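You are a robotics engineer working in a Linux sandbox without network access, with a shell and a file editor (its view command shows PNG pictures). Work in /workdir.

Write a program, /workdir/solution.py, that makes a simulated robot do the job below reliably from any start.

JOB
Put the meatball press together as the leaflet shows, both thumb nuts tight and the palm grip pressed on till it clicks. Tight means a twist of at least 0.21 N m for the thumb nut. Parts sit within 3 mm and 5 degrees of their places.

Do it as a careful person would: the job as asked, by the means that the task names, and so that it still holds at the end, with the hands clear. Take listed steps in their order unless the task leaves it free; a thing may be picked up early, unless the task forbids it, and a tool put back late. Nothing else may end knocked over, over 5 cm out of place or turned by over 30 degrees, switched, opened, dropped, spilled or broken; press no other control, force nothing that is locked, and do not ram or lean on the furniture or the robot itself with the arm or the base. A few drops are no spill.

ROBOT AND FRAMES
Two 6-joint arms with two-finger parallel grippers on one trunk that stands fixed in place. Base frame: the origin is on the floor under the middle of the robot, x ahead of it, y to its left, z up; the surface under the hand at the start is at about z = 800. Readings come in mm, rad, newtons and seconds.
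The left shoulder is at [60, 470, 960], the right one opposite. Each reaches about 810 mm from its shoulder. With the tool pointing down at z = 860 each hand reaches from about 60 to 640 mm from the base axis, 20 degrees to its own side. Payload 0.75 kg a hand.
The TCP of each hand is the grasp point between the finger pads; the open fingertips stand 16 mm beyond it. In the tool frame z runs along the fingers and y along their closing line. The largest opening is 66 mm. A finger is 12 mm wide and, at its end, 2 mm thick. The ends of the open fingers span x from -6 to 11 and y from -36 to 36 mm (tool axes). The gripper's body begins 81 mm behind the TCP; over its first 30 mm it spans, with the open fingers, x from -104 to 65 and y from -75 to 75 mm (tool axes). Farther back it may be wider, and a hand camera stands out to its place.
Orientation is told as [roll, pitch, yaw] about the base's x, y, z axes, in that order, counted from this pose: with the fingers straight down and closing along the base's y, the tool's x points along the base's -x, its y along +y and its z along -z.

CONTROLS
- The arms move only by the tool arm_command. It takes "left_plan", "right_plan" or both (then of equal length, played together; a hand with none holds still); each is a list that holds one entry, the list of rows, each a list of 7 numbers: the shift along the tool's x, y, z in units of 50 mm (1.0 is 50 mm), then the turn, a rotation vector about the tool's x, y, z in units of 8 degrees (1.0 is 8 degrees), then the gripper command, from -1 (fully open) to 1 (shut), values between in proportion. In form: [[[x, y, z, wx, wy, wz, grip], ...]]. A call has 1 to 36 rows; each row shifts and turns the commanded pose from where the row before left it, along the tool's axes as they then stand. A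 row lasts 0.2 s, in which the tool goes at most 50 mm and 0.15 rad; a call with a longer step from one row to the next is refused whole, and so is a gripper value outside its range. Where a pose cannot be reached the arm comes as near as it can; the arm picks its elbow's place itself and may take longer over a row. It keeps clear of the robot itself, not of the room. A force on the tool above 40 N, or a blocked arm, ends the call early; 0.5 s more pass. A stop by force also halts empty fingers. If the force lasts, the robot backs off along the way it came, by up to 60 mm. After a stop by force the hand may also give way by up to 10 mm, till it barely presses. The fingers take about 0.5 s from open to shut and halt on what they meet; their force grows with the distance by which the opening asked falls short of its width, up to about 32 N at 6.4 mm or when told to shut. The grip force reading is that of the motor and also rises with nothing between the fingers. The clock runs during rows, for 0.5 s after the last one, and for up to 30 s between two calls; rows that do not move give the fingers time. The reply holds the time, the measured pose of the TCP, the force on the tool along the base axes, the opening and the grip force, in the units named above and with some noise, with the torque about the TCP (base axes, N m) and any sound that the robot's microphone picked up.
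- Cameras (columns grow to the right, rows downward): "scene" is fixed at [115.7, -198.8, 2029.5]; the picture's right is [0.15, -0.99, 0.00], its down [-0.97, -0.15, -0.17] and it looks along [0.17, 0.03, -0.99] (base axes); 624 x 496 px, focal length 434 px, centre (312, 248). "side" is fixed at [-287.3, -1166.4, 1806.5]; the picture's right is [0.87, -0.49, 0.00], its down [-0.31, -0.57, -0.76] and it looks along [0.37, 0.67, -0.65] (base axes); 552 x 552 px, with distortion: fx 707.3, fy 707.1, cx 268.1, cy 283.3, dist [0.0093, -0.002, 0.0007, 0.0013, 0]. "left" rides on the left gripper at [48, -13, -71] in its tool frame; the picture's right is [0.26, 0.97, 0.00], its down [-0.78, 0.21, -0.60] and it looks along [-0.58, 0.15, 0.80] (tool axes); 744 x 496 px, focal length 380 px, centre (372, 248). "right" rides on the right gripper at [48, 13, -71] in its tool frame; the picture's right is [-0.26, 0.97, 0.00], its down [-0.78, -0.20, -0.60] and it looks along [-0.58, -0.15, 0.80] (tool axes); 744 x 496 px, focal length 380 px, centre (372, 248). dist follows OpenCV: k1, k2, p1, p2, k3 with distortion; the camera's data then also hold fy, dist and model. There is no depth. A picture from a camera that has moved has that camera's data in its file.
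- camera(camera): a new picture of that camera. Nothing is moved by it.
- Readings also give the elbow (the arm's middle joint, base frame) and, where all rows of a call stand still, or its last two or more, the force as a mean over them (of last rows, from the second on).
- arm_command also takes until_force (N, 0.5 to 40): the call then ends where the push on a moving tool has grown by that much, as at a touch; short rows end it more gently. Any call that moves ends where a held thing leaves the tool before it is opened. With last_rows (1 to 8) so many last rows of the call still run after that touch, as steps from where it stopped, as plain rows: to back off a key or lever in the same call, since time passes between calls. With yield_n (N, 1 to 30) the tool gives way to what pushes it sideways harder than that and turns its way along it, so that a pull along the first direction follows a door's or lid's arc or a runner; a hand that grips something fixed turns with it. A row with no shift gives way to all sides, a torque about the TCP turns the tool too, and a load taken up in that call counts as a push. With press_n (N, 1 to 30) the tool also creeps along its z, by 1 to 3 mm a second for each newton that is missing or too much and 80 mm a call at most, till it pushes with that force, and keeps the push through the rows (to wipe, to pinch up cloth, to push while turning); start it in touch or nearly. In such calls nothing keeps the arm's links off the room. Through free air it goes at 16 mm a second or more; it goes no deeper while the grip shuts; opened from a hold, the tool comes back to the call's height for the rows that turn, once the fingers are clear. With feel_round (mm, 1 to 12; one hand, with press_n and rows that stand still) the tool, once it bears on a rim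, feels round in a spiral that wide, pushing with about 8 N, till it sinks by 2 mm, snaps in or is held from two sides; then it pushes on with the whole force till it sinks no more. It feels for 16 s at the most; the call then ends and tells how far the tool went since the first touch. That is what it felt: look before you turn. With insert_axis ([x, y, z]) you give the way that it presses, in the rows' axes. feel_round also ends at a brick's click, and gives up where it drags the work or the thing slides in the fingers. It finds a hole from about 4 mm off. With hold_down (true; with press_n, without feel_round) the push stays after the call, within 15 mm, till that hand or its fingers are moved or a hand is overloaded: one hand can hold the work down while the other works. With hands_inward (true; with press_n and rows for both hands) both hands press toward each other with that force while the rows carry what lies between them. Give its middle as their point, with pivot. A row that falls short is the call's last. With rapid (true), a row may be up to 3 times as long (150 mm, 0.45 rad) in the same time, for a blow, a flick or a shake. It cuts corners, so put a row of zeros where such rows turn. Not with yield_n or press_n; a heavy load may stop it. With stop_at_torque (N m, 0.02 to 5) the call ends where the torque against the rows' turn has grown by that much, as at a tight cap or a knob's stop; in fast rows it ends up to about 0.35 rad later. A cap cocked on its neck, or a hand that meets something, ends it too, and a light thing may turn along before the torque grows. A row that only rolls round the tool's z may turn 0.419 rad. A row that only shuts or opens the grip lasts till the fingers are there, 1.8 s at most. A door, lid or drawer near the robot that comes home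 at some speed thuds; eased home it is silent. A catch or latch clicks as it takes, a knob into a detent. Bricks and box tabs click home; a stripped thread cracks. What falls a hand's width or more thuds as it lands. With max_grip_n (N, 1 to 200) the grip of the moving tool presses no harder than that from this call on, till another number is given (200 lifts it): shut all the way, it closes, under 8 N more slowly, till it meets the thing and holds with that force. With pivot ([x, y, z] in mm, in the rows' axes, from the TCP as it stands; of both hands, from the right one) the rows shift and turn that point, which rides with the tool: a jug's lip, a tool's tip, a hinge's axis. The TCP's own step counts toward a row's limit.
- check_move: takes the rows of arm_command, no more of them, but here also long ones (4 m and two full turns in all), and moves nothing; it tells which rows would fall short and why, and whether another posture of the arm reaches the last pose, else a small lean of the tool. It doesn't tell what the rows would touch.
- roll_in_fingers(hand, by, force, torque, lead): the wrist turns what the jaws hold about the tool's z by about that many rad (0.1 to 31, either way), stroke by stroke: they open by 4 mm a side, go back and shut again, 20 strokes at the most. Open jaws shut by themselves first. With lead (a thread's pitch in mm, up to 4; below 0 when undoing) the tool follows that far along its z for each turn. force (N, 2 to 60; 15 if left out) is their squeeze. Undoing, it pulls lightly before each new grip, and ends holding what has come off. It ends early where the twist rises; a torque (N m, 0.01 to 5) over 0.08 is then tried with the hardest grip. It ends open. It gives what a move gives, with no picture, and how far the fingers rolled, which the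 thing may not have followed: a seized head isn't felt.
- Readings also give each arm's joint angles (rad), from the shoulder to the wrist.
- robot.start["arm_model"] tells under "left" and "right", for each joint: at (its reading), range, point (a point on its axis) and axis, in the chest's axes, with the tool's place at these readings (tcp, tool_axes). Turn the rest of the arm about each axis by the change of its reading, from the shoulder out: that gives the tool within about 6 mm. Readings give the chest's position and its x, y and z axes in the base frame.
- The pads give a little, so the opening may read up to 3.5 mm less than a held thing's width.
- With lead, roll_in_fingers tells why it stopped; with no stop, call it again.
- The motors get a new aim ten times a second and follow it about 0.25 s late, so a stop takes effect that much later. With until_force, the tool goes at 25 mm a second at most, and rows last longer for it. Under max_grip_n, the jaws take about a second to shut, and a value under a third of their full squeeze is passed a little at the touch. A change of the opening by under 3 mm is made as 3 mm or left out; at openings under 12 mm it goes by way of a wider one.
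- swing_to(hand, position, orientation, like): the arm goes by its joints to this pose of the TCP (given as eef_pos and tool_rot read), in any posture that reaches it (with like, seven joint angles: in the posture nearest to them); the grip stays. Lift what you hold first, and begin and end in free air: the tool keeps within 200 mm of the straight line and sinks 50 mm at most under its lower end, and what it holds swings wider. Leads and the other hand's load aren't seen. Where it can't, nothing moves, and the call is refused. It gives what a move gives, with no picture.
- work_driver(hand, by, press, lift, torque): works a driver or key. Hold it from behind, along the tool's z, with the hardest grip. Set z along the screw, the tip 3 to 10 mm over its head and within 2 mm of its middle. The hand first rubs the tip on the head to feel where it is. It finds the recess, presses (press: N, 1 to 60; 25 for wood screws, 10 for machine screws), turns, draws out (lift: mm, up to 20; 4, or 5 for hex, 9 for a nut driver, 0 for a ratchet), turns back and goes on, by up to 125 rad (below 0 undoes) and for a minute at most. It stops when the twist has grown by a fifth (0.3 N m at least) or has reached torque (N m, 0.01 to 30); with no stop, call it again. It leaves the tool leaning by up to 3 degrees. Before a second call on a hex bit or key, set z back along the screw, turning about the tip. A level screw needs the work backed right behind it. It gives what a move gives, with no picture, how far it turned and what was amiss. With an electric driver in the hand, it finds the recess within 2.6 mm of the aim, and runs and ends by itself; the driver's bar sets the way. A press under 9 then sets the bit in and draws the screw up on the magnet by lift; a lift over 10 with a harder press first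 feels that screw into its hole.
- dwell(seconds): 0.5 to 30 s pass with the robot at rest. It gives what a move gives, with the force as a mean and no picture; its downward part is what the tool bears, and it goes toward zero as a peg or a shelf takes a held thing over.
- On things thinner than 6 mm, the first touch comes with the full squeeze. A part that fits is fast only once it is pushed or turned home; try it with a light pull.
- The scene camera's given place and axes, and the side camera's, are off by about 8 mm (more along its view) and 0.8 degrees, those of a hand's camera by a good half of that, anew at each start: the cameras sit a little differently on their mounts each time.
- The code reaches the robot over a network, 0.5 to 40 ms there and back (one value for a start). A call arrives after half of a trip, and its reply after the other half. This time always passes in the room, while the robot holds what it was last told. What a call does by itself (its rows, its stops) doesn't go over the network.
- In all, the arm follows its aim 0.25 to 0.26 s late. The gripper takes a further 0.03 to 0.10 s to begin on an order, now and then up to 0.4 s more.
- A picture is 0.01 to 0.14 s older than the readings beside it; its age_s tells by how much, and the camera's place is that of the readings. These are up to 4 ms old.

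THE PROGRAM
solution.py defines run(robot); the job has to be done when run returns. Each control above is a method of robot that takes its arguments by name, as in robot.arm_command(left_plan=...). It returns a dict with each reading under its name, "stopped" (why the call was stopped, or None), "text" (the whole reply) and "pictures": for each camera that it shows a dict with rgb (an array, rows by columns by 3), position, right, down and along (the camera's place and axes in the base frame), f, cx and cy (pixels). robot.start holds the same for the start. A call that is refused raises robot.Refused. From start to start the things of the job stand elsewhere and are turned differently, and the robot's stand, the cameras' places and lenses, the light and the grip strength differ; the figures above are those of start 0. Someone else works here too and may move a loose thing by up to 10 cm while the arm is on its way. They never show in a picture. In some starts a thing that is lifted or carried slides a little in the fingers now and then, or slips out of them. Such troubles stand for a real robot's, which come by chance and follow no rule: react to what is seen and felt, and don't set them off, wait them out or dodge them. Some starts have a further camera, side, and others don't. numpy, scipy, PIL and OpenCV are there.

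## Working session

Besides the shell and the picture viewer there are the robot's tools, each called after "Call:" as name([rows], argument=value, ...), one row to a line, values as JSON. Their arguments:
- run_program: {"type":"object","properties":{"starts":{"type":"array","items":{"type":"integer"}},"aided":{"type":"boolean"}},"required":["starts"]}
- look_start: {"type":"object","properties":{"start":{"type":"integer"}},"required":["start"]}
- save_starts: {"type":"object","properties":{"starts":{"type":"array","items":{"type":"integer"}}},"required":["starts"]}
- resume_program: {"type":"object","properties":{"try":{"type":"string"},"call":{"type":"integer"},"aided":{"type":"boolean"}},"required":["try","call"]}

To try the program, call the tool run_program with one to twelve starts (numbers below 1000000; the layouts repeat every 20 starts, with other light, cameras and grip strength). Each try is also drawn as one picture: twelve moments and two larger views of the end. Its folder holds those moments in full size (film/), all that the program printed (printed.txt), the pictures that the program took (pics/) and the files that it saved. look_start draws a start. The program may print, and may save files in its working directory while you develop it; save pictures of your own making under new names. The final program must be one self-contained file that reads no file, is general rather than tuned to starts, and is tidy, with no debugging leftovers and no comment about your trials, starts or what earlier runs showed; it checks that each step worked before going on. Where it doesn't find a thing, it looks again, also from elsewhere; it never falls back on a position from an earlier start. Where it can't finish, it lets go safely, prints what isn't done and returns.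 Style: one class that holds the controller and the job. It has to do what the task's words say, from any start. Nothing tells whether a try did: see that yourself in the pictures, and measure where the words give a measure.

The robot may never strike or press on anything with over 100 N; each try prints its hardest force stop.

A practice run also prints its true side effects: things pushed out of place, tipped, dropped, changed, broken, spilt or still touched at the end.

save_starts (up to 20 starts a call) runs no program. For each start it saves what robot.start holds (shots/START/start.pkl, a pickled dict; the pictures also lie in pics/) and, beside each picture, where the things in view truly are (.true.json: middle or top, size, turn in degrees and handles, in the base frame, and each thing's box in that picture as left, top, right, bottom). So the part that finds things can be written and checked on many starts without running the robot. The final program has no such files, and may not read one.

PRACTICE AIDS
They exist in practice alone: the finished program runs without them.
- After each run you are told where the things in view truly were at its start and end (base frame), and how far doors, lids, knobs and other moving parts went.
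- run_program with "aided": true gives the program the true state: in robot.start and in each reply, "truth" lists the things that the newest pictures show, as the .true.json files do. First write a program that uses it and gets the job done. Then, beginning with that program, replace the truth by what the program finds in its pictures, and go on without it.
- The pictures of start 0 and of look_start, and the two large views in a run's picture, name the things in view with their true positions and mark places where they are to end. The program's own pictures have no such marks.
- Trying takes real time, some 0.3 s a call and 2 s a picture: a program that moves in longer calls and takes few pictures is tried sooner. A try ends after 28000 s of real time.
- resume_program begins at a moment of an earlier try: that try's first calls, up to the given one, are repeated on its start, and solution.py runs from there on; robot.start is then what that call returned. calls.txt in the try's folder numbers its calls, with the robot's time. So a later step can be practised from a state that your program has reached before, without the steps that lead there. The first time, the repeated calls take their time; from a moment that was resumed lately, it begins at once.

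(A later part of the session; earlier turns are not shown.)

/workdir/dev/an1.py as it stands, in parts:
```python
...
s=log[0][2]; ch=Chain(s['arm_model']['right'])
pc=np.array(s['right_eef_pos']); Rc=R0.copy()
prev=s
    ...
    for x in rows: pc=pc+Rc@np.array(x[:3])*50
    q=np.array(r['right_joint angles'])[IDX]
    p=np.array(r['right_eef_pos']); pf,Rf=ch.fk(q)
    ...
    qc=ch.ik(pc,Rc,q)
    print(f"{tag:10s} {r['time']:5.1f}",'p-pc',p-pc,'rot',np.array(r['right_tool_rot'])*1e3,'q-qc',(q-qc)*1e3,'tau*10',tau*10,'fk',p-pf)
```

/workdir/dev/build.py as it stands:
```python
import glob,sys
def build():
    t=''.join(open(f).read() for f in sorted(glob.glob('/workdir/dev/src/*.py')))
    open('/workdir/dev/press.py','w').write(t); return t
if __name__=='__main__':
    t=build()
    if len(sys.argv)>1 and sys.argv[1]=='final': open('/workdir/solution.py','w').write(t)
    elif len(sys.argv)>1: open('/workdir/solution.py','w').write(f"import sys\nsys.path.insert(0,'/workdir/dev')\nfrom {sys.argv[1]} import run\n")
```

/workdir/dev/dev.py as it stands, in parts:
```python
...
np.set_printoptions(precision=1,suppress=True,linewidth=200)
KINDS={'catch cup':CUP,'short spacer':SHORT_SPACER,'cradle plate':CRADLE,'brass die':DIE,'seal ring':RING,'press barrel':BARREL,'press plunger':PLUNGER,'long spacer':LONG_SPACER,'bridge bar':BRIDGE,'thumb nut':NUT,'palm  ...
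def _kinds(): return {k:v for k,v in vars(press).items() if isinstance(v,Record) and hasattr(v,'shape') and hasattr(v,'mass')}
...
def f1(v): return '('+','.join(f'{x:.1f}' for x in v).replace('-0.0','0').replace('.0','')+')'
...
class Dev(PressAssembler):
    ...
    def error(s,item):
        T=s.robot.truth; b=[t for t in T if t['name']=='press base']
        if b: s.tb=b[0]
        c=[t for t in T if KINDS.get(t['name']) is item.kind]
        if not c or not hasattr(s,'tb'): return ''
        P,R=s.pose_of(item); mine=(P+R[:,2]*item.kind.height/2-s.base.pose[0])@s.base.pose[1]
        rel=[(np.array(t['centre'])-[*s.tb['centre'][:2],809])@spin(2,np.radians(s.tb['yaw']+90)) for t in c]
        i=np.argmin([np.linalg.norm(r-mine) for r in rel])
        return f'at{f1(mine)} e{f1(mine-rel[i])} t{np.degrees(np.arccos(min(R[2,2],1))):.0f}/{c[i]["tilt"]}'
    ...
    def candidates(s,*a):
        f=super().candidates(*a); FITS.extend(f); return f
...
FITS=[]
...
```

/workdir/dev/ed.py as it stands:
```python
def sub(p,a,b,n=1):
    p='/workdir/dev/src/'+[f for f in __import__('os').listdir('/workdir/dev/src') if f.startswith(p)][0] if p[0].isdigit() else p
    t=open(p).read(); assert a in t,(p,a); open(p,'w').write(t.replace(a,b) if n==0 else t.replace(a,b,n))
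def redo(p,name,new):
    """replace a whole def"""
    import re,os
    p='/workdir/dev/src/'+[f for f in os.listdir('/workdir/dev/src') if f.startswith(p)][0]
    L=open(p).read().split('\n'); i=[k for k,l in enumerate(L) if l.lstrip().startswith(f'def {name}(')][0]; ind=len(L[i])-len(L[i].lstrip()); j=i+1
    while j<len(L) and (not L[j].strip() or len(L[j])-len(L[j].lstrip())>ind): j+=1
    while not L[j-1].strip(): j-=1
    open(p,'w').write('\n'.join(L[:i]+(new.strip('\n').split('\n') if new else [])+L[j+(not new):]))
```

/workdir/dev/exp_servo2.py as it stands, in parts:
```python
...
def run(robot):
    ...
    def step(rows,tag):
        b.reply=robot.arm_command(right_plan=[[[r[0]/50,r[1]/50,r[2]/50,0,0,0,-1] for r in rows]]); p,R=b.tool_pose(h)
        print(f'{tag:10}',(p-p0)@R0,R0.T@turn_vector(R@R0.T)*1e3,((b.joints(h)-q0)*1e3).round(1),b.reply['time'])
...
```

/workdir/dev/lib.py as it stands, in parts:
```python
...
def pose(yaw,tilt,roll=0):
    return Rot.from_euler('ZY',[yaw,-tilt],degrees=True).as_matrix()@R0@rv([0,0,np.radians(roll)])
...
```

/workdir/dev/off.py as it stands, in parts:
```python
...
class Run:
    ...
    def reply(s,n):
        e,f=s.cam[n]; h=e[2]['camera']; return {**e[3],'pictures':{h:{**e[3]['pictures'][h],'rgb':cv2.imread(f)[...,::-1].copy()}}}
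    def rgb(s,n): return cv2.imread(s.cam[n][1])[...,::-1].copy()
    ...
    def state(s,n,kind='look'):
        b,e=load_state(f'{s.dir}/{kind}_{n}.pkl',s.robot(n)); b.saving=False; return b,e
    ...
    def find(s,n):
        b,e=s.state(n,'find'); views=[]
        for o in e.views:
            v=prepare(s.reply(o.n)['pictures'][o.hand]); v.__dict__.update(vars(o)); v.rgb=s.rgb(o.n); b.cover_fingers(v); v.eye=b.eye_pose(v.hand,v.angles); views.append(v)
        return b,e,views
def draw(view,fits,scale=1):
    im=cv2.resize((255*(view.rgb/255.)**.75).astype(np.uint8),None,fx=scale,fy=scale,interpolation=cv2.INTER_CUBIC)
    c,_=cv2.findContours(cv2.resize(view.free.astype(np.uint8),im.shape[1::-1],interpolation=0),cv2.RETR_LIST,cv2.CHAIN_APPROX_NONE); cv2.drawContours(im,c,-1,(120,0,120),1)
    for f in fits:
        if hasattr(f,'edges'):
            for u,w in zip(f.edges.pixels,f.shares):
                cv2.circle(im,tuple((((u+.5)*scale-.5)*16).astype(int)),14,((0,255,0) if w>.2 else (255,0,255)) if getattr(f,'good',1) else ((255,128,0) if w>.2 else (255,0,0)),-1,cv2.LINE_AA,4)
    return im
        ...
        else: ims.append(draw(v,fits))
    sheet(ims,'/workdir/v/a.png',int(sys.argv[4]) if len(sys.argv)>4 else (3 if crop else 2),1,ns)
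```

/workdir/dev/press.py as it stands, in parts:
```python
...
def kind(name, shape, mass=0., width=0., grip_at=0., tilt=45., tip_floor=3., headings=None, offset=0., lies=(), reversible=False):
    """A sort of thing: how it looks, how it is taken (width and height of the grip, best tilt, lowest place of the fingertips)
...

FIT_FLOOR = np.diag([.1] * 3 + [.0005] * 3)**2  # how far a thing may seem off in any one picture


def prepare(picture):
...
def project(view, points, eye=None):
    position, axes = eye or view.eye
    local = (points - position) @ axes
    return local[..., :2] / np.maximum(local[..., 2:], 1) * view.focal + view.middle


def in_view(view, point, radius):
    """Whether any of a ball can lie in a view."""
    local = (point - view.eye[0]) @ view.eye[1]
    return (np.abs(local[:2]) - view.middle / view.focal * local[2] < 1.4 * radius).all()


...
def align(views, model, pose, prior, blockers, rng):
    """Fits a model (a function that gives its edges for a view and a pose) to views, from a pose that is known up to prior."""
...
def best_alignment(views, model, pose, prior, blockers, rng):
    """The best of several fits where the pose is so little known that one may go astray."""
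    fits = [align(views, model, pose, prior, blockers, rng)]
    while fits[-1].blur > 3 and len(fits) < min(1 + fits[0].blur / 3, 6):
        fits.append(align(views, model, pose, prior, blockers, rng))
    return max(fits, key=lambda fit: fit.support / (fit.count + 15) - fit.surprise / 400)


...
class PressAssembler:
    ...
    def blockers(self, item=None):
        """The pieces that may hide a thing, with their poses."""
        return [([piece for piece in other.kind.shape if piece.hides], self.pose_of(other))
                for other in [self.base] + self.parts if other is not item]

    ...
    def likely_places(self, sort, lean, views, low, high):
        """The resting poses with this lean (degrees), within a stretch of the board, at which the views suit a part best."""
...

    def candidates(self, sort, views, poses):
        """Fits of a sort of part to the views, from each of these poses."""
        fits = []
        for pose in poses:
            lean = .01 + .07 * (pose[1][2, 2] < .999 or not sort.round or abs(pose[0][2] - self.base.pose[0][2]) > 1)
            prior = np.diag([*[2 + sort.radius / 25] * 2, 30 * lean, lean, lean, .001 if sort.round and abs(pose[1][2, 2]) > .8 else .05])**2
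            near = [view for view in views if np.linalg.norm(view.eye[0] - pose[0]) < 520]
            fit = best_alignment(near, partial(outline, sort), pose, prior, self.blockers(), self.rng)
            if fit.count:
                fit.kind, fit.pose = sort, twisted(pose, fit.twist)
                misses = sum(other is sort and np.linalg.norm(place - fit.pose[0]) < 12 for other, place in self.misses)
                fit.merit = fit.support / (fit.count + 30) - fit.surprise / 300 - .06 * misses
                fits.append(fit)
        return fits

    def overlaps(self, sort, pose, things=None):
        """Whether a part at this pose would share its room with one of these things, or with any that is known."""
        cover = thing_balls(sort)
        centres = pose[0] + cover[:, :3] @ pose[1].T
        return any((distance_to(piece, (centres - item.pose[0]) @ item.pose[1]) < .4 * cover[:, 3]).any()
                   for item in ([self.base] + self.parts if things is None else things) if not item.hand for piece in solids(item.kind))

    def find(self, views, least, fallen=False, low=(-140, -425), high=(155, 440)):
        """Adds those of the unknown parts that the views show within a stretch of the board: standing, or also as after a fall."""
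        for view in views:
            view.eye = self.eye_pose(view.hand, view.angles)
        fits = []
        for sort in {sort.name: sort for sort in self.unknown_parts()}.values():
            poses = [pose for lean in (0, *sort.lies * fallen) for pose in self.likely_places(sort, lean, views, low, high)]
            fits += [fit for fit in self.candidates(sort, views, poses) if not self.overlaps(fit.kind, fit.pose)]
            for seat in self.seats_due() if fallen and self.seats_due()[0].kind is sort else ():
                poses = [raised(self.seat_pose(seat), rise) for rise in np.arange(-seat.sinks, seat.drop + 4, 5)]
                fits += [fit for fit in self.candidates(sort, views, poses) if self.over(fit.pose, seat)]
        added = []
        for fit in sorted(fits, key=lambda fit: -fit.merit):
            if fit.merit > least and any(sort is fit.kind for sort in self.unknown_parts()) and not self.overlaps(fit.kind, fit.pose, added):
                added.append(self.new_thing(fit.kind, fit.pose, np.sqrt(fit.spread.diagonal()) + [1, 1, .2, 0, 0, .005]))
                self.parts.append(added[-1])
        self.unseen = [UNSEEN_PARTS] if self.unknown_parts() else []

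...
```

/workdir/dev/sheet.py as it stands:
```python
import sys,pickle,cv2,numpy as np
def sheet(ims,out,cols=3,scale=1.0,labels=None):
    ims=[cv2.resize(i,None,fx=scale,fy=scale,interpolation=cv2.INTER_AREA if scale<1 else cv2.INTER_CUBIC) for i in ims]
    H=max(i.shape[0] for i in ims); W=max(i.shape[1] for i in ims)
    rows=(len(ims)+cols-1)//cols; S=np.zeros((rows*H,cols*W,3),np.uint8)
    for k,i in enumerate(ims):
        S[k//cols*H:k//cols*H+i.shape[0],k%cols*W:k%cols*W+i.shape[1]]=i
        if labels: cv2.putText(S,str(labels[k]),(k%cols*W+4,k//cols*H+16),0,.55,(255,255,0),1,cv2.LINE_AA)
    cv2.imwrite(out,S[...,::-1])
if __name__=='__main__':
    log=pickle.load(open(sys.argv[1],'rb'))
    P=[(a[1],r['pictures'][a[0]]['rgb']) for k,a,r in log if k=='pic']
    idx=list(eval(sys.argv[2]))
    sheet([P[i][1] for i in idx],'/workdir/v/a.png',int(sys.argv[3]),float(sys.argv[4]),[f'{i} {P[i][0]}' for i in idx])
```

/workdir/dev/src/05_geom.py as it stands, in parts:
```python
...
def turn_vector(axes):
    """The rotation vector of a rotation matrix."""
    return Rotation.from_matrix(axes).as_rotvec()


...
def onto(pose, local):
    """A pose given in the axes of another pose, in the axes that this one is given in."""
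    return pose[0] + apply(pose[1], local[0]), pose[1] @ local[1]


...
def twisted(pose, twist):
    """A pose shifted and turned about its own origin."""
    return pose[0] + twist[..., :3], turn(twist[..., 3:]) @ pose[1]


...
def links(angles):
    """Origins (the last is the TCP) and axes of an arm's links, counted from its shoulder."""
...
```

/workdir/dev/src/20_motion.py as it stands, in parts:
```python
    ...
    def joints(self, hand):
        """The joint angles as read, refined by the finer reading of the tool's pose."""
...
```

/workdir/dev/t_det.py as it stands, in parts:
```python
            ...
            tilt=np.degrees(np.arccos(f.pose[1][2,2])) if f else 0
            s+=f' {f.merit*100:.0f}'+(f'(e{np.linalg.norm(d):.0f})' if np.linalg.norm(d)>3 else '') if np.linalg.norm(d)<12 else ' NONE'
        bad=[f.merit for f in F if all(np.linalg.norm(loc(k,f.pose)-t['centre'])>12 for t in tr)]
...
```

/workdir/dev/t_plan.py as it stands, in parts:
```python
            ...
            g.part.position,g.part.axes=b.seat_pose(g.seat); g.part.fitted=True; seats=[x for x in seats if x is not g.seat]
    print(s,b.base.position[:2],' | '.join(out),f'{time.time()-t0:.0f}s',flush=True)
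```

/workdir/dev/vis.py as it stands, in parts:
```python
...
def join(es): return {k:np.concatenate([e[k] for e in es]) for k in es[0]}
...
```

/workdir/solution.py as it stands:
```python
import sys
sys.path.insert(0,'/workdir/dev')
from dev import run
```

```bash
cd /workdir/dev; export OPENBLAS_NUM_THREADS=1; cat > /tmp/a.py <<'E'
from off import *
R=Run('030_start16')
np.set_printoptions(precision=3)
for n,k,arg,r in R.log:
    if 235<=n<=249 and k!='camera':
        print(n,k,r['time'],r['right_joint angles'],r['right_eef_pos'],r['right_tool_rot'])
        if n in (238,240): print(np.array(arg['right_plan'][0])*[50,50,50,8,8,8,1]); print(r['text'][:300])
b,e=R.state(239); print(b.arm['right'].goal,b.arm['right'].errors, b.arm['right'].friction)
print(R.reply(239).keys(), R.reply(239)['text'][:600]); print(R.reply(239)['pictures']['right'].keys())
for n in (236,239): print({k:v for k,v in R.reply(n)['pictures']['right'].items() if k!='rgb'})
E
python3 - <<'E'
import sys; sys.path.insert(0,'/workdir/dev'); exec(open('/tmp/a.py').read())
E
```

```text
235 arm_command 384.0 [0.846, 0.846, 0.0, 0.939, -0.48, 1.642, 2.126] [463.9, -152.5, 880.1] [0.005, -0.558, -1.246]
237 arm_command 385.2 [0.846, 0.869, 0.0, 0.929, -0.485, 1.649, 2.126] [463.9, -153.4, 872.5] [-0.01, -0.571, -1.241]
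238 arm_command 387.4 [0.798, 0.84, 0.0, 1.084, -0.504, 1.494, 2.155] [477.1, -180.0, 843.8] [0.019, -0.562, -1.253]
[[-5.1    1.057 -0.606 -0.638  0.46   0.646  0.406]
 [-0.2    0.056  6.989 -0.03  -0.007  0.002  0.406]
 [-0.243  0.063  8.275 -0.036 -0.009  0.002  0.406]
 [-0.262  0.061  8.706 -0.039 -0.011  0.001  0.406]
 [ 0.061 -0.093  8.911  0.022 -0.048 -0.039  0.406]
 [ 2.415 -1.288 12.344  0.476 -0.324 -0.33   0.406]
 [ 1.239 -0.696  7.679  0.248 -0.169 -0.176  0.406]
 [ 0.     0.     0.     0.     0.     0.     0.406]]
time: 387.4
left_eef_pos: [244.5, 417.7, 1153.8]
left_tool_rot: [0.051, -0.318, -0.346]
left_force: [1.3, -0.3, -0.5]
left_moment: [-0.08, -0.06, -0.03]
left_grip_width: 63.4
left_grip_force: 0.1
left_joint angles: [0.319, -0.7, 0.0, 1.874, -0.042, 1.649, -0.03]
left_elbow: [-80.0, 516.0, 1228.0]
ri
240 arm_command 388.8 [0.815, 0.874, 0.0, 1.093, -0.504, 1.491, 2.185] [468.0, -176.8, 824.5] [-0.003, -0.581, -1.248]
[[ 7.215 -3.613  3.647  0.456 -0.013 -0.286  0.406]
 [ 5.433 -2.897  4.482  0.453 -0.167 -0.151  0.406]
 [ 0.     0.     0.     0.     0.     0.     0.406]]
time: 388.8
left_eef_pos: [244.5, 417.7, 1153.9]
left_tool_rot: [0.051, -0.318, -0.346]
left_force: [2.5, -0.2, -1.2]
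left_moment: [-0.08, -0.09, -0.09]
left_grip_width: 63.4
left_grip_force: 0.0
left_joint angles: [0.319, -0.7, 0.0, 1.874, -0.042, 1.649, -0.03]
left_elbow: [-80.0, 516.0, 1228.0]
ri
241 arm_command 389.8 [0.812, 0.874, 0.0, 1.073, -0.492, 1.496, 2.161] [470.1, -174.6, 827.4] [-0.01, -0.564, -1.232]
242 arm_command 390.7 [0.812, 0.871, 0.0, 1.093, -0.494, 1.487, 2.168] [468.3, -177.5, 824.7] [-0.014, -0.569, -1.234]
243 arm_command 391.6 [0.808, 0.866, 0.0, 1.093, -0.497, 1.492, 2.176] [469.4, -179.6, 827.7] [-0.007, -0.574, -1.248]
244 arm_command 392.6 [0.808, 0.857, 0.0, 1.091, -0.499, 1.487, 2.175] [471.4, -177.6, 831.7] [0.007, -0.566, -1.251]
245 arm_command 393.5 [0.808, 0.857, 0.0, 1.087, -0.497, 1.492, 2.171] [471.3, -177.4, 833.2] [0.004, -0.567, -1.25]
246 arm_command 394.5 [0.808, 0.86, 0.0, 1.096, -0.497, 1.491, 2.176] [469.7, -178.9, 829.9] [-0.002, -0.57, -1.25]
247 arm_command 395.5 [0.808, 0.867, 0.0, 1.084, -0.501, 1.491, 2.173] [471.8, -177.4, 829.0] [0.002, -0.571, -1.248]
248 arm_command 397.0 [0.81, 0.869, 0.0, 1.084, -0.504, 1.489, 2.173] [472.1, -177.1, 829.0] [0.005, -0.573, -1.246]
249 arm_command 398.9 [0.808, 0.81, 0.0, 1.051, -0.501, 1.574, 2.122] [471.6, -178.3, 870.1] [-0.005, -0.576, -1.239]
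[ 0.798  0.839  1.084 -0.504  1.494  2.155] [  0.006  -0.001   0.005  -0.032   0.008  -0.004   0.      0.      0.001   0.003  -0.001  -0.      0.001  -0.     -0.     -0.001  -0.002   0.      4.862   0.116   0.236  -0.004  -0.008   0.002
   5.067   0.835 -10.118   0.007   0.011  -0.005] [0.002 0.01  0.005 0.002 0.003 0.002]
dict_keys(['stopped', 'text', 'taken', 'truth', 'pictures']) taken
dict_keys(['position', 'right', 'down', 'along', 'f', 'cx', 'cy', 'age_s', 'rgb'])
{'position': array([451. , -74.2, 914.9]), 'right': array([0.985, 0.104, 0.14 ]), 'down': array([-0.089, -0.391,  0.916]), 'along': array([ 0.15 , -0.915, -0.375]), 'f': 379.6, 'cx': 372.0, 'cy': 248.0, 'age_s': 0.05}
{'position': array([ 463.3, -102.4,  874.6]), 'right': array([0.984, 0.104, 0.146]), 'down': array([-0.096, -0.386,  0.918]), 'along': array([ 0.152, -0.917, -0.37 ]), 'f': 379.6, 'cx': 372.0, 'cy': 248.0, 'age_s': 0.045}
```

```bash
cd /workdir/dev; export OPENBLAS_NUM_THREADS=1; cat > /tmp/a.py <<'E'
from off import *
np.set_printoptions(precision=2)
for run in ('030_start16','030_start3','030_start5','030_start0'):
  R=Run(run); D=[]
  for n in R.looks:
    b,e=R.state(n); h=e.hand; p=R.cam[n][0][3]['pictures'][h]
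    o,f=links(b.joints(h)); pos=SHOULDER[h]+o[6]+f[5]@b.arm[h].eye[0]; ax=f[5]@b.arm[h].eye[1]
    A=Rotation.from_matrix(np.c_[p['right'],p['down'],p['along']]).as_matrix()
    D.append((n,np.linalg.norm(pos-p['position']),np.linalg.norm(turn_vector(A@ax.T))*1e3,p['age_s']))
  D=np.array(D); print(run,np.percentile(D[:,1],[50,90,99]),np.percentile(D[:,2],[50,90,99])); print([(int(a),round(b,1),round(c,1)) for a,b,c,d in D[D[:,1]>.8].tolist()])
E
python3 - <<'E'
import sys; sys.path.insert(0,'/workdir/dev'); exec(open('/tmp/a.py').read())
E
```

```text
030_start16 [0.62 1.05 1.29] [1.95 2.98 3.69]
[(39, 1.0, 2.5), (44, 1.1, 2.6), (71, 1.1, 2.7), (74, 1.0, 2.4), (80, 1.1, 2.3), (84, 1.0, 1.8), (94, 1.3, 2.1), (104, 1.0, 2.8), (110, 1.0, 2.4), (116, 1.0, 2.1), (119, 0.8, 1.4), (122, 1.2, 3.0), (126, 1.1, 2.0), (173, 0.9, 1.9), (204, 1.0, 1.1), (209, 0.9, 1.5), (239, 3.7, 6.6), (270, 0.9, 1.7), (291, 1.2, 1.7), (296, 0.9, 2.0), (301, 1.0, 1.7), (302, 0.8, 1.7), (311, 1.0, 2.1), (312, 0.9, 1.9), (321, 0.9, 2.2), (322, 1.2, 4.9), (324, 1.2, 2.7), (325, 1.0, 2.7), (326, 1.2, 2.7), (327, 0.9, 2.6), (330, 1.1, 2.5), (331, 1.0, 2.1), (335, 1.1, 2.5), (359, 1.2, 2.3), (404, 0.9, 3.4), (406, 1.0, 3.6), (410, 1.0, 2.7), (414, 1.0, 2.0), (424, 0.9, 1.3), (452, 0.8, 2.4), (456, 1.0, 2.8), (460, 0.8, 2.7), (464, 1.0, 2.0), (469, 1.1, 2.8), (475, 1.1, 2.3), (482, 0.9, 1.9), (488, 1.2, 2.1), (491, 0.9, 2.1), (493, 0.9, 2.3), (496, 1.0, 2.3), (516, 1.4, 2.0), (519, 1.1, 1.3), (522, 1.0, 2.7), (533, 1.0, 1.7), (541, 1.0, 1.7), (547, 1.1, 2.0), (574, 0.9, 2.6), (610, 0.8, 1.8), (813, 1.0, 2.2), (815, 0.8, 2.2), (872, 1.0, 1.6), (937, 0.8, 2.0), (1095, 0.8, 2.4)]
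030_start3 [1.12 1.65 1.92] [1.88 2.96 4.05]
[(35, 1.8, 1.4), (37, 1.7, 2.4), (45, 1.9, 2.4), (49, 1.4, 3.6), (50, 0.9, 0.8), (59, 1.6, 3.5), (67, 1.6, 3.9), (68, 0.9, 2.8), (72, 1.5, 2.3), (84, 1.3, 1.7), (87, 1.5, 1.5), (98, 1.2, 1.0), (105, 1.2, 1.6), (111, 1.2, 1.5), (112, 1.1, 1.5), (127, 1.5, 1.7), (129, 0.9, 1.3), (130, 1.6, 2.9), (133, 1.3, 2.0), (134, 1.2, 1.5), (143, 1.0, 2.0), (144, 1.1, 1.7), (152, 1.3, 2.6), (153, 1.3, 1.3), (158, 1.3, 2.0), (159, 1.3, 1.4), (162, 0.9, 1.3), (165, 1.0, 1.1), (173, 1.2, 2.5), (174, 0.9, 0.8), (176, 1.2, 2.3), (177, 1.1, 3.6), (186, 1.3, 3.2), (187, 0.9, 2.6), (197, 1.3, 1.8), (198, 1.1, 2.4), (205, 1.3, 3.3), (213, 1.4, 3.2), (214, 1.0, 1.8), (217, 1.1, 2.1), (220, 1.4, 2.5), (224, 1.3, 3.1), (228, 1.4, 1.6), (231, 1.1, 1.4), (237, 1.3, 1.7), (240, 1.4, 2.2), (245, 1.3, 1.9), (249, 1.1, 2.2), (252, 1.7, 2.2), (256, 1.3, 2.9), (260, 1.5, 1.6), (270, 1.5, 1.1), (280, 1.6, 1.0), (290, 1.6, 1.1), (296, 1.8, 1.1), (301, 1.7, 0.9), (305, 1.3, 2.4), (308, 1.3, 2.5), (312, 1.1, 1.9), (315, 1.7, 1.4), (318, 1.7, 1.5), (328, 1.6, 2.2), (329, 0.9, 1.2), (335, 1.6, 2.7), (341, 1.6, 2.5), (345, 2.1, 2.4), (348, 1.6, 4.7), (353, 1.9, 4.0), (356, 1.4, 1.9), (366, 1.3, 1.6), (367, 0.9, 2.4), (371, 1.4, 1.5), (372, 0.8, 3.0), (374, 1.4, 1.5), (375, 1.0, 1.8), (380, 1.3, 0.7), (381, 1.0, 2.3), (393, 1.2, 2.2), (394, 0.9, 1.9), (396, 1.1, 2.6), (397, 1.1, 0.9), (406, 1.3, 3.1), (407, 1.0, 1.1), (417, 1.1, 3.4), (418, 1.0, 1.3), (428, 1.1, 3.9), (429, 1.3, 0.8), (434, 1.4, 4.0), (435, 0.8, 1.4), (438, 1.7, 0.8), (441, 1.8, 2.0), (444, 1.8, 1.3), (448, 1.1, 3.2), (449, 1.3, 2.2), (458, 1.2, 2.3), (459, 0.9, 1.6), (469, 1.1, 2.7), (470, 1.1, 2.3), (480, 1.1, 2.7), (481, 1.5, 1.1), (486, 1.1, 2.8), (487, 1.1, 2.8), (491, 1.8, 1.0), (494, 1.7, 1.3),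 (499, 1.4, 2.0), (502, 1.1, 3.7), (503, 1.8, 1.6), (508, 0.8, 2.6), (509, 1.7, 2.2), (512, 1.6, 1.1), (521, 0.9, 2.8), (522, 1.7, 1.2), (530, 0.9, 2.9), (531, 2.0, 2.2), (533, 0.9, 2.9), (534, 1.6, 2.1), (545, 1.6, 2.4), (550, 1.3, 2.3), (565, 1.4, 1.7), (566, 0.8, 2.0), (573, 1.5, 1.3), (574, 0.9, 1.1), (580, 1.4, 1.0), (581, 0.8, 2.8), (586, 1.3, 1.8), (587, 0.9, 1.6), (590, 0.9, 0.9), (592, 1.2, 2.3), (596, 0.9, 2.4), (600, 1.3, 1.3), (603, 1.3, 1.1), (613, 1.0, 1.1), (618, 1.3, 0.8), (688, 0.8, 1.7), (872, 1.5, 3.0), (874, 1.8, 2.7), (928, 1.6, 4.3), (969, 1.7, 2.5), (1011, 1.4, 2.7), (1064, 0.8, 1.2), (1076, 1.0, 2.0), (1079, 1.2, 2.4), (1083, 1.2, 2.1), (1086, 1.4, 1.8), (1087, 1.1, 2.6), (1091, 1.5, 1.7), (1092, 1.1, 1.9), (1102, 1.3, 1.7), (1103, 0.9, 1.4), (1113, 1.3, 1.6), (1114, 0.8, 1.9)]
030_start5 [0.79 1.37 1.59] [1.74 2.78 3.6 ]
[(35, 1.4, 1.7), (38, 1.5, 1.3), (43, 1.2, 0.3), (47, 1.1, 1.2), (57, 1.3, 1.6), (64, 1.1, 1.2), (69, 1.2, 1.5), (73, 1.0, 1.4), (76, 1.1, 0.5), (79, 1.3, 1.8), (83, 1.2, 1.4), (84, 1.4, 2.0), (89, 1.2, 1.1), (90, 1.5, 2.1), (98, 1.3, 1.7), (99, 1.3, 2.6), (104, 1.1, 2.1), (105, 1.4, 1.3), (109, 0.9, 1.0), (112, 1.3, 1.7), (117, 1.2, 1.4), (120, 1.1, 0.5), (178, 0.8, 1.4), (189, 1.1, 2.6), (192, 1.0, 2.4), (197, 1.0, 1.1), (205, 1.0, 1.1), (211, 0.8, 1.9), (216, 1.0, 1.6), (241, 1.2, 2.5), (247, 1.0, 3.4), (251, 1.1, 0.7), (254, 1.2, 1.8), (258, 0.9, 1.6), (263, 1.6, 2.1), (271, 1.3, 2.0), (273, 1.2, 2.0), (279, 1.4, 1.7), (292, 1.3, 1.3), (296, 1.0, 3.2), (299, 0.9, 2.1), (305, 1.3, 3.7), (308, 0.9, 1.3), (311, 0.8, 1.7), (362, 1.6, 1.9), (364, 1.4, 2.2), (369, 1.4, 0.5), (373, 1.7, 0.3), (374, 1.4, 1.1), (383, 1.4, 1.2), (384, 1.4, 1.4), (391, 1.5, 0.4), (392, 1.1, 1.9), (399, 1.4, 1.5), (400, 1.5, 2.6), (405, 1.5, 1.6), (406,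 1.5, 0.8), (409, 1.1, 2.8), (412, 1.3, 2.3), (416, 1.2, 2.3), (420, 1.0, 2.5), (428, 1.2, 2.5), (440, 1.0, 2.4), (444, 0.9, 2.4), (450, 1.1, 3.6), (465, 1.0, 2.5), (469, 1.1, 1.2), (479, 1.1, 2.5), (480, 1.0, 2.6), (482, 1.1, 2.4), (483, 1.1, 1.5), (501, 0.8, 2.0), (510, 1.1, 1.5), (512, 1.2, 2.5), (516, 1.2, 0.7), (519, 1.0, 1.7), (520, 0.9, 0.7), (551, 1.1, 0.3), (558, 0.9, 2.0), (561, 0.9, 1.1), (761, 1.4, 1.4), (763, 1.4, 1.6), (813, 1.1, 1.5), (858, 1.2, 0.8), (905, 1.3, 2.0), (960, 0.9, 1.8), (968, 1.2, 3.1), (983, 0.9, 2.3), (990, 1.0, 0.9), (1001, 0.8, 0.9), (1015, 1.0, 1.0)]
030_start0 [1.21 1.9  2.13] [1.81 2.7  3.31]
[(35, 1.2, 1.7), (37, 0.9, 3.3), (39, 1.0, 1.8), (42, 0.9, 2.9), (45, 1.0, 2.6), (50, 1.2, 2.7), (53, 1.5, 2.2), (56, 1.6, 2.6), (59, 1.5, 2.4), (60, 0.9, 0.3), (64, 1.5, 2.8), (65, 0.9, 0.9), (68, 0.8, 1.3), (70, 0.9, 1.4), (73, 0.8, 1.5), (77, 0.9, 2.4), (78, 2.0, 0.8), (81, 1.2, 3.3), (82, 1.6, 1.3), (89, 1.2, 2.2), (90, 1.8, 0.5), (95, 1.3, 2.6), (96, 2.2, 1.0), (100, 1.9, 3.3), (102, 2.1, 2.4), (105, 2.1, 2.7), (109, 1.3, 2.0), (114, 1.2, 1.5), (120, 1.1, 1.8), (121, 0.9, 1.2), (127, 0.8, 1.5), (131, 1.6, 1.3), (133, 1.5, 1.0), (137, 1.5, 1.4), (140, 1.1, 2.8), (141, 2.1, 1.8), (143, 1.2, 2.6), (144, 1.9, 1.7), (154, 0.9, 1.7), (155, 2.1, 1.7), (163, 1.4, 2.6), (164, 2.1, 1.3), (169, 1.3, 2.2), (170, 2.0, 1.8), (174, 1.3, 2.7), (177, 1.0, 2.6), (181, 1.2, 1.8), (185, 1.8, 1.2), (188, 1.9, 2.1), (192, 2.0, 1.8), (197, 1.9, 1.3), (201, 1.5, 1.9), (203, 1.2, 3.2), (207, 1.5, 2.6), (210, 1.2, 1.1), (211, 1.5, 2.7), (220, 0.9, 0.8), (221, 1.4, 2.6), (224, 1.1, 1.2), (225, 1.7, 2.5), (233, 0.9, 1.2), (234, 1.4, 2.4), (246, 1.1, 1.6), (247, 1.6, 2.2), (251, 1.5, 3.1), (253, 1.2, 1.6), (256, 1.4, 2.8), (260, 2.0, 1.9), (263, 1.5, 2.2), (272, 1.7, 1.6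), (278, 1.8, 1.1), (283, 1.7, 1.4), (284, 0.9, 2.2), (287, 1.5, 2.6), (289, 1.5, 1.3), (295, 1.4, 1.6), (298, 1.1, 2.5), (299, 1.2, 0.8), (301, 1.1, 1.9), (302, 1.5, 1.6), (306, 1.2, 2.1), (307, 1.0, 0.8), (312, 1.0, 2.2), (313, 1.2, 1.1), (325, 1.3, 1.8), (329, 1.3, 1.5), (330, 1.0, 0.5), (340, 1.4, 1.4), (341, 1.0, 0.1), (345, 1.3, 1.3), (346, 0.9, 1.9), (351, 1.4, 1.9), (365, 1.7, 2.5), (366, 1.2, 1.0), (372, 1.8, 2.9), (373, 1.1, 1.6), (378, 1.6, 3.1), (379, 1.1, 2.2), (384, 1.5, 3.6), (385, 1.4, 2.8), (388, 1.8, 1.8), (390, 1.8, 2.2), (396, 2.0, 1.4), (400, 2.1, 1.0), (410, 1.6, 1.5), (420, 1.0, 2.6), (421, 1.8, 1.4), (428, 1.7, 1.5), (431, 1.8, 1.7), (440, 1.6, 1.2), (446, 1.8, 2.1), (449, 1.6, 2.5), (451, 1.7, 2.3)]
```

```bash
cd /workdir/dev; export OPENBLAS_NUM_THREADS=1; cat > /tmp/a.py <<'E'
from off import *
np.set_printoptions(precision=2)
for run in ('030_start16','030_start3','030_start0'):
  R=Run(run); D={'left':[],'right':[]}; E={'left':[],'right':[]}; G={'left':[],'right':[]}
  for n in R.looks:
    b,e=R.state(n); h=e.hand; p=R.cam[n][0][3]['pictures'][h]
    ax=Rotation.from_euler('xyz',b.reply[h+'_tool_rot']).as_matrix()@DOWN
    o,f=links(b.joints(h))
    A=Rotation.from_matrix(np.c_[p['right'],p['down'],p['along']]).as_matrix()
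    D[h].append((p['position']-b.reply[h+'_eef_pos'])@f[5]); E[h].append(SHOULDER[h]+o[6]-b.reply[h+'_eef_pos']); G[h].append(turn_vector(f[5].T@A@b.arm[h].eye[1].T)*1e3)
  for h in HANDS: print(run,h,'cam in tool',np.median(D[h],0),'mad',1.48*np.median(np.abs(D[h]-np.median(D[h],0)),0),'eye',b.arm[h].eye[0],'fk-read',np.mean(E[h],0),np.std(E[h],0),'rot',np.mean(G[h],0),np.std(G[h],0))
print(R.reply(R.looks[3])['taken'], R.reply(R.looks[3])['text'])
E
python3 - <<'E'
import sys; sys.path.insert(0,'/workdir/dev'); exec(open('/tmp/a.py').read())
E
```

```text
030_start16 left cam in tool [ 48.13 -12.59 -71.39] mad [0.25 0.54 0.26] eye [ 47.88 -12.19 -71.08] fk-read [-0.01  0.02 -0.  ] [0.08 0.08 0.05] rot [ 2.1  -0.12 -0.64] [0.57 0.62 0.78]
030_start16 right cam in tool [ 47.76  12.55 -70.71] mad [0.26 0.38 0.22] eye [ 47.58  12.86 -70.69] fk-read [-0.01 -0.01  0.  ] [0.07 0.08 0.05] rot [0.08 0.94 0.21] [1.07 0.66 0.83]
030_start3 left cam in tool [ 47.09 -12.53 -70.68] mad [0.18 0.72 0.19] eye [ 47.62 -13.45 -71.3 ] fk-read [-0.01  0.02 -0.  ] [0.08 0.07 0.05] rot [0.66 0.17 0.86] [0.75 0.66 1.  ]
030_start3 right cam in tool [ 48.54  12.48 -71.39] mad [0.23 0.6  0.25] eye [ 48.69  11.93 -70.87] fk-read [-0.01 -0.02  0.  ] [0.08 0.07 0.05] rot [ 0.45 -1.58  1.13] [0.65 0.86 0.9 ]
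030_start0 left cam in tool [ 47.5  -13.24 -71.04] mad [0.71 0.68 0.33] eye [ 48.19 -13.76 -71.57] fk-read [-0.    0.01 -0.  ] [0.06 0.07 0.06] rot [-0.58 -0.52  0.49] [0.71 0.66 0.92]
030_start0 right cam in tool [ 48.26  13.49 -71.  ] mad [0.44 0.36 0.33] eye [ 48.97  12.68 -71.03] fk-read [ 0.    0.01 -0.  ] [0.07 0.08 0.06] rot [-1.59 -0.06 -1.12] [0.68 0.7  0.95]
 taken
```

```bash
cd /workdir/dev; export OPENBLAS_NUM_THREADS=1; cat > /tmp/a.py <<'E'
from off import *
np.set_printoptions(precision=2)
D=[];S=[]
for run in ('030_start16','030_start3','030_start0','030_start5','030_start8'):
  R=Run(run); L=[e for e in R.log if e[1]=='arm_command']
  for a,b in zip(L,L[1:]):
    h='left' if 'left_plan' in a[2] else 'right'
    d=np.linalg.norm(np.array(a[3][h+'_eef_pos'])-b[3][h+'_eef_pos']); rows=np.array(a[2][h+'_plan'][0])
    if h+'_plan' not in b[2]: D.append((d,len(rows)))
    else:
        r2=np.array(b[2][h+'_plan'][0])
        if np.abs(r2[:,:6]).max()<1e-3 and len(rows)<36: S.append(d)
D=np.array(D); print(len(D),np.percentile(D[:,0],[25,50,75,90,97,100])); print(len(S),np.percentile(S,[25,50,75,90,97,100]))
E
python3 - <<'E'
import sys; sys.path.insert(0,'/workdir/dev'); exec(open('/tmp/a.py').read())
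E
```

```text
265 [0.51 0.73 1.17 1.67 2.56 3.64]
381 [0.22 0.5  1.02 1.81 3.   6.67]
```

```bash
cd /workdir/dev; export OPENBLAS_NUM_THREADS=1; cat > /tmp/a.py <<'E'
from off import *
np.set_printoptions(precision=2)
D=[]
for run in ('030_start16','030_start3','030_start0','030_start5','030_start8'):
  R=Run(run); L=[e for e in R.log if e[1]=='arm_command']; last={}
  for a in L:
    for h in HANDS:
        if h+'_plan' in a[2]: last[h]=a[3]
        elif h in last: D.append((a[3]['time']-last[h]['time'],np.linalg.norm(np.array(a[3][h+'_eef_pos'])-last[h][h+'_eef_pos'])))
D=np.array(D)
for lo,hi in ((0,2),(2,4),(4,8),(8,16),(16,32),(32,64),(64,128),(128,1000)):
    m=(D[:,0]>lo)&(D[:,0]<=hi); print(lo,hi,m.sum(),np.percentile(D[m,1],[25,50,75,90]) if m.any() else '')
E
python3 - <<'E'
import sys; sys.path.insert(0,'/workdir/dev'); exec(open('/tmp/a.py').read())
E
```

```text
0 2 63 [0.35 0.42 0.53 0.73]
2 4 200 [0.55 0.7  0.93 1.17]
4 8 440 [0.93 1.14 1.46 1.72]
8 16 703 [1.42 1.74 2.11 2.41]
16 32 576 [1.99 2.31 2.72 3.23]
32 64 250 [2.35 2.58 3.3  3.8 ]
64 128 223 [2.53 2.7  2.78 2.89]
128 1000 812 [2.66 2.76 2.9  2.95]
```

```bash
cd /workdir/dev; export OPENBLAS_NUM_THREADS=1; ls ../runs/030_start0/find_* ../runs/030_start8/find_*; cat > t_nut.py <<'E'
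from off import *
run,n=sys.argv[1],int(sys.argv[2])
R=Run(run); b,e,views=R.find(n); T=R.log[0][3].get('truth') or [x[3]['truth'] for x in R.log if x[3].get('truth')][0]
tb=[t for t in T if t['name']=='press base'][0]; ims=[]
for t in [t for t in T if t['name']=='thumb nut']:
    rel=np.array(t['centre'])-[*tb['centre'][:2],809]; print(rel,t['tilt'])
loc=lambda f:(f.pose[0]+f.pose[1]@NUT.middle-b.base.pose[0])@b.base.pose[1]
lim=e.a[2:] or ((-140,-425),(155,440))
allf=[]
for lean in (0,180):
    poses=b.likely_places(NUT,lean,views,*lim); F=b.candidates(NUT,views,poses); allf+=F
    for f in sorted(F,key=lambda f:-f.merit)[:6]: print(lean,f1(loc(f)),f'merit {f.merit:.2f} count {f.count:.0f} q {f.quality:.2f} s {f.surprise:.0f} tilt {np.degrees(np.arccos(f.pose[1][2,2])):.0f}',b.overlaps(NUT,f.pose))
t=min([t for t in T if t['name']=='thumb nut'],key=lambda t:np.linalg.norm((np.array(t['centre'])-tb['centre'])[:2]-eval(sys.argv[3])))
P=onto(b.base.pose,(np.array(t['centre'])-[*tb['centre'][:2],809],np.eye(3)))[0]
f=min([f for f in allf if f.pose[1][2,2]>0],key=lambda f:np.linalg.norm(f.pose[0]-P))
for v in views:
    c=project(v,P)
    if in_view(v,P,5) and np.linalg.norm(v.eye[0]-P)<520:
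        g=align([v],partial(outline,NUT),f.pose,np.diag([.01]*3+[1e-4]*3)**2,b.blockers(),b.rng); k=5
        ims.append(cv2.getRectSubPix(draw(v,[g],k),(330,330),tuple(map(float,c*k))))
sheet(ims,'/workdir/v/a.png',4,1)
E
python3 t_nut.py 030_start0 $(ls ../runs/030_start0/find_* | sed 's/.*find_//;s/.pkl//' | sort -n | head -1) '[-90,-87]'
```

```text
../runs/030_start0/find_33.pkl
../runs/030_start0/find_39.pkl
../runs/030_start8/find_33.pkl
../runs/030_start8/find_39.pkl
../runs/030_start8/find_53.pkl
../runs/030_start8/find_68.pkl
[ -31. -254.    7.] 0
[-90. -87.   7.] 0
0 (-29.6,-255.3,7.2) merit 0.25 count 504 q 0.28 s 4 tilt 1 False
0 (-88.9,-85.6,6.4) merit 0.19 count 601 q 0.27 s 20 tilt 0 False
0 (42.3,-232.1,9.5) merit 0.10 count 563 q 0.11 s 1 tilt 4 False
0 (-2,-357.3,7.6) merit 0.08 count 379 q 0.09 s 0 tilt 0 False
0 (-64.4,-165.7,8) merit 0.08 count 576 q 0.09 s 2 tilt 1 False
0 (78.6,-115.9,7.2) merit 0.07 count 682 q 0.08 s 3 tilt 0 False
180 (-29.1,-254.3,10.7) merit 0.33 count 249 q 0.38 s 3 tilt 176 False
180 (-88,-84.9,9.4) merit 0.32 count 299 q 0.36 s 2 tilt 176 False
180 (71.5,-123.4,4.3) merit 0.16 count 360 q 0.23 s 18 tilt 163 False
180 (-67.4,-156.1,10.1) merit 0.15 count 287 q 0.17 s 3 tilt 177 False
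180 (71.4,-128.8,4.3) merit 0.14 count 375 q 0.21 s 16 tilt 168 False
180 (40.4,-235.5,16.5) merit 0.13 count 290 q 0.14 s 1 tilt 175 False
```

View /workdir/v/a.png

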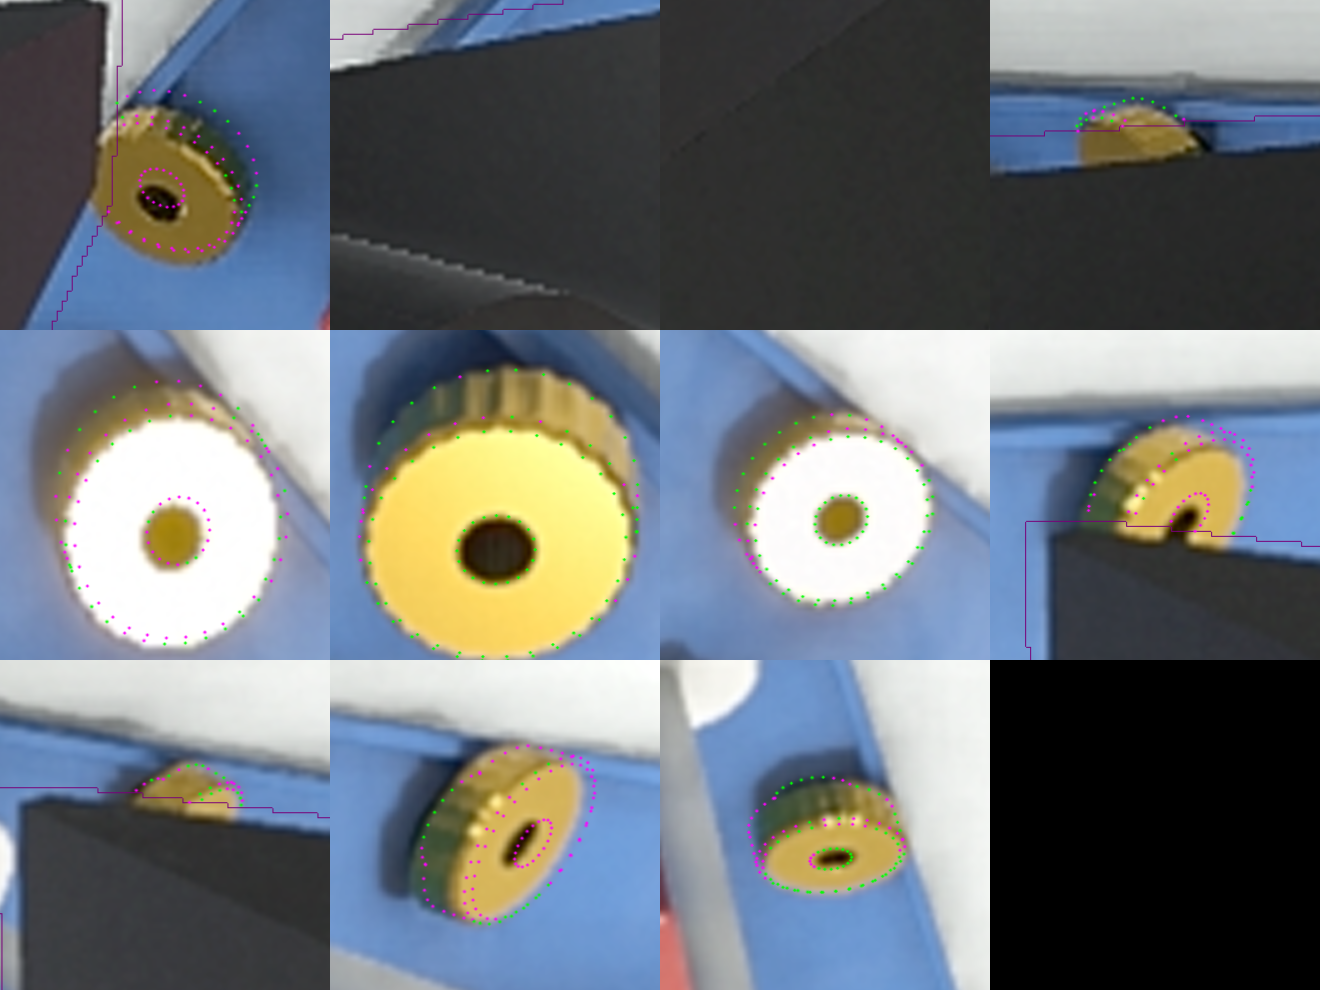

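```bash
cd /workdir/dev; export OPENBLAS_NUM_THREADS=1; cp -r src src_030; cat > /tmp/e.py <<'E'
import sys; sys.path.insert(0,'/workdir/dev')
from ed import *
redo('40','candidates','''
    def candidates(self, sort, views, poses):
        """Fits of a sort of part to the views, from each of these poses. In rating a fit, each view may be a little off."""
        fits, model, blockers = [], partial(outline, sort), self.blockers()
        for pose in poses:
            lean = .01 + .07 * (pose[1][2, 2] < .999 or not sort.round or abs(pose[0][2] - self.base.pose[0][2]) > 1)
            prior = np.diag([*[2 + sort.radius / 25] * 2, 30 * lean, lean, lean, .001 if sort.round and abs(pose[1][2, 2]) > .8 else .05])**2
            near = [view for view in views if np.linalg.norm(view.eye[0] - pose[0]) < 520]
            fit = best_alignment(near, model, pose, prior, blockers, self.rng)
            if fit.quality > .1:
                fit.kind, fit.pose = sort, twisted(pose, fit.twist)
                singly = [align([view], model, fit.pose, VIEW_DOUBT, blockers, self.rng) for view in near]
                support, count = np.sum([(each.support - each.surprise / 2, each.count) for each in singly], 0)
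                misses = sum(other is sort and np.linalg.norm(place - fit.pose[0]) < 12 for other, place in self.misses)
                fit.merit = support / (count + 30) - fit.surprise / 400 - .06 * misses
                fit.evidence = (fit.merit - .15) * count
                fits.append(fit)
        return fits
''')
sub('40','''        added = []
''','''        added = []
        fits = [fit for fit in fits if not any(rival.kind is fit.kind and rival.evidence > fit.evidence
                                               and self.overlaps(fit.kind, fit.pose, [rival]) for rival in fits)]
''')
sub('40',"fit.kind, fit.pose = sort, twisted(pose, fit.twist)","fit.kind, fit.pose, fit.hand = sort, twisted(pose, fit.twist), None")
sub('08',"# how far a thing may seem off in any one picture\n","# how far a thing may seem off in any one picture\nVIEW_DOUBT = np.diag([1.] * 3 + [.003] * 3)**2  # likewise in a picture from afar\n")
E
python3 /tmp/e.py; python3 build.py dev
cat > t_det2.py <<'E'
from off import *
import io,contextlib
fallen=int(sys.argv[1])
for run in sys.argv[2:]:
    R=Run(run); n=min(int(f.split('_')[-1][:-4]) for f in glob.glob(R.dir+'/find_*.pkl')); b,e,views=R.find(n); t0=time.time()
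    T=[x[3]['truth'] for x in R.log if x[3].get('truth')][0]; tb=[t for t in T if t['name']=='press base'][0]; T=[t for t in T if t['name'] in KINDS]
    with contextlib.redirect_stdout(io.StringIO()): b.find(views,.2,bool(fallen))
    loc=lambda f:(f.pose[0]+f.pose[1]@f.kind.middle-b.base.pose[0])@b.base.pose[1]+[*tb['centre'][:2],809]
    tilt=lambda f:np.degrees(np.arccos(abs(f.pose[1][2,2]) if f.kind.reversible else f.pose[1][2,2])); out=[]
    for k in KINDS.values():
        tr=[t for t in T if KINDS[t['name']] is k]; F=[f for f in FITS if f.kind is k]; s=k.name[:2]+k.name.split()[-1][:2]
        for t in tr:
            p=min([p for p in b.parts if p.kind is k],key=lambda p:np.linalg.norm(loc(p)-t['centre']),default=None); d=np.linalg.norm(loc(p)-t['centre']) if p else 99
            if d>12: s+=' NONE'; continue
            f=[f for f in F if f.pose is p.pose][0]; s+=f' {f.merit*100:.0f}'+(f'(e{d:.0f})' if d>4 else '')+(f'(t{tilt(p):.0f}/{t["tilt"]})' if abs(tilt(p)-t['tilt'])>8 else '')
            r=[g.evidence/f.evidence for g in F if np.linalg.norm(loc(g)-t['centre'])<12 and abs(tilt(g)-t['tilt'])>40]
            if r and max(r)>.4: s+=f'[{max(r):.1f}]'
        out.append(s+f' x{max([f.merit for f in F if all(np.linalg.norm(loc(f)-t["centre"])>12 for t in tr)],default=0)*100:.0f}')
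    print(run[4:],f'{time.time()-t0:.0f}s','|'.join(out),flush=True)
E
(python3 t_det2.py 0 030_start0 030_start8 030_start16 > /tmp/o1 &  python3 t_det2.py 0 030_start3 030_start5 030_start19 > /tmp/o2; wait); cat /tmp/o1 /tmp/o2
```

```text
start0 59s cacu 48 x15|shsp 77 62 x12|crpl 71 x23|brdi 45 x20|seri 59 x0|baba 45 x19|plpl 59 x0|losp 39 46 x0|brba 68 x34|thnu 46 38 x12|pagr 67 x14
start8 62s cacu 51 x0|shsp 75 79 x20|crpl 74 x24|brdi 47 x20|seri 61 x0|baba 43 x12|plpl 65 x0|losp 49 46 x17|brba 68 x32|thnu 43 23 x10|pagr 69 x13
start16 57s cacu 47 x15|shsp 62 79 x12|crpl 78 x23|brdi 46 x17|seri 62 x0|baba 44 x0|plpl 68 x0|losp 42 56 x0|brba 68 x37|thnu 31 44 x11|pagr 69 x15
start3 57s cacu 45 x15|shsp 70 77 x31|crpl 70 x25|brdi 45 x22|seri 70 x0|baba 40 x15|plpl 71 x20|losp 48 57 x28|brba 70 x41|thnu 45 47 x13|pagr 73 x14
start5 56s cacu 48 x13|shsp 70 76 x18|crpl 74 x26|brdi 53 x19|seri 67 x12|baba 43 x17|plpl 71 x17|losp 42 53 x14|brba 67 x37|thnu 40 38 x0|pagr 69 x15
start19 60s cacu 42 x0|shsp 64 55 x12|crpl 72 x17|brdi 47 x14|seri 66 x8|baba 42 x13|plpl 70 x21|losp 52 55 x0|brba 66 x42|thnu 44 42 x12|pagr 57 x16
```

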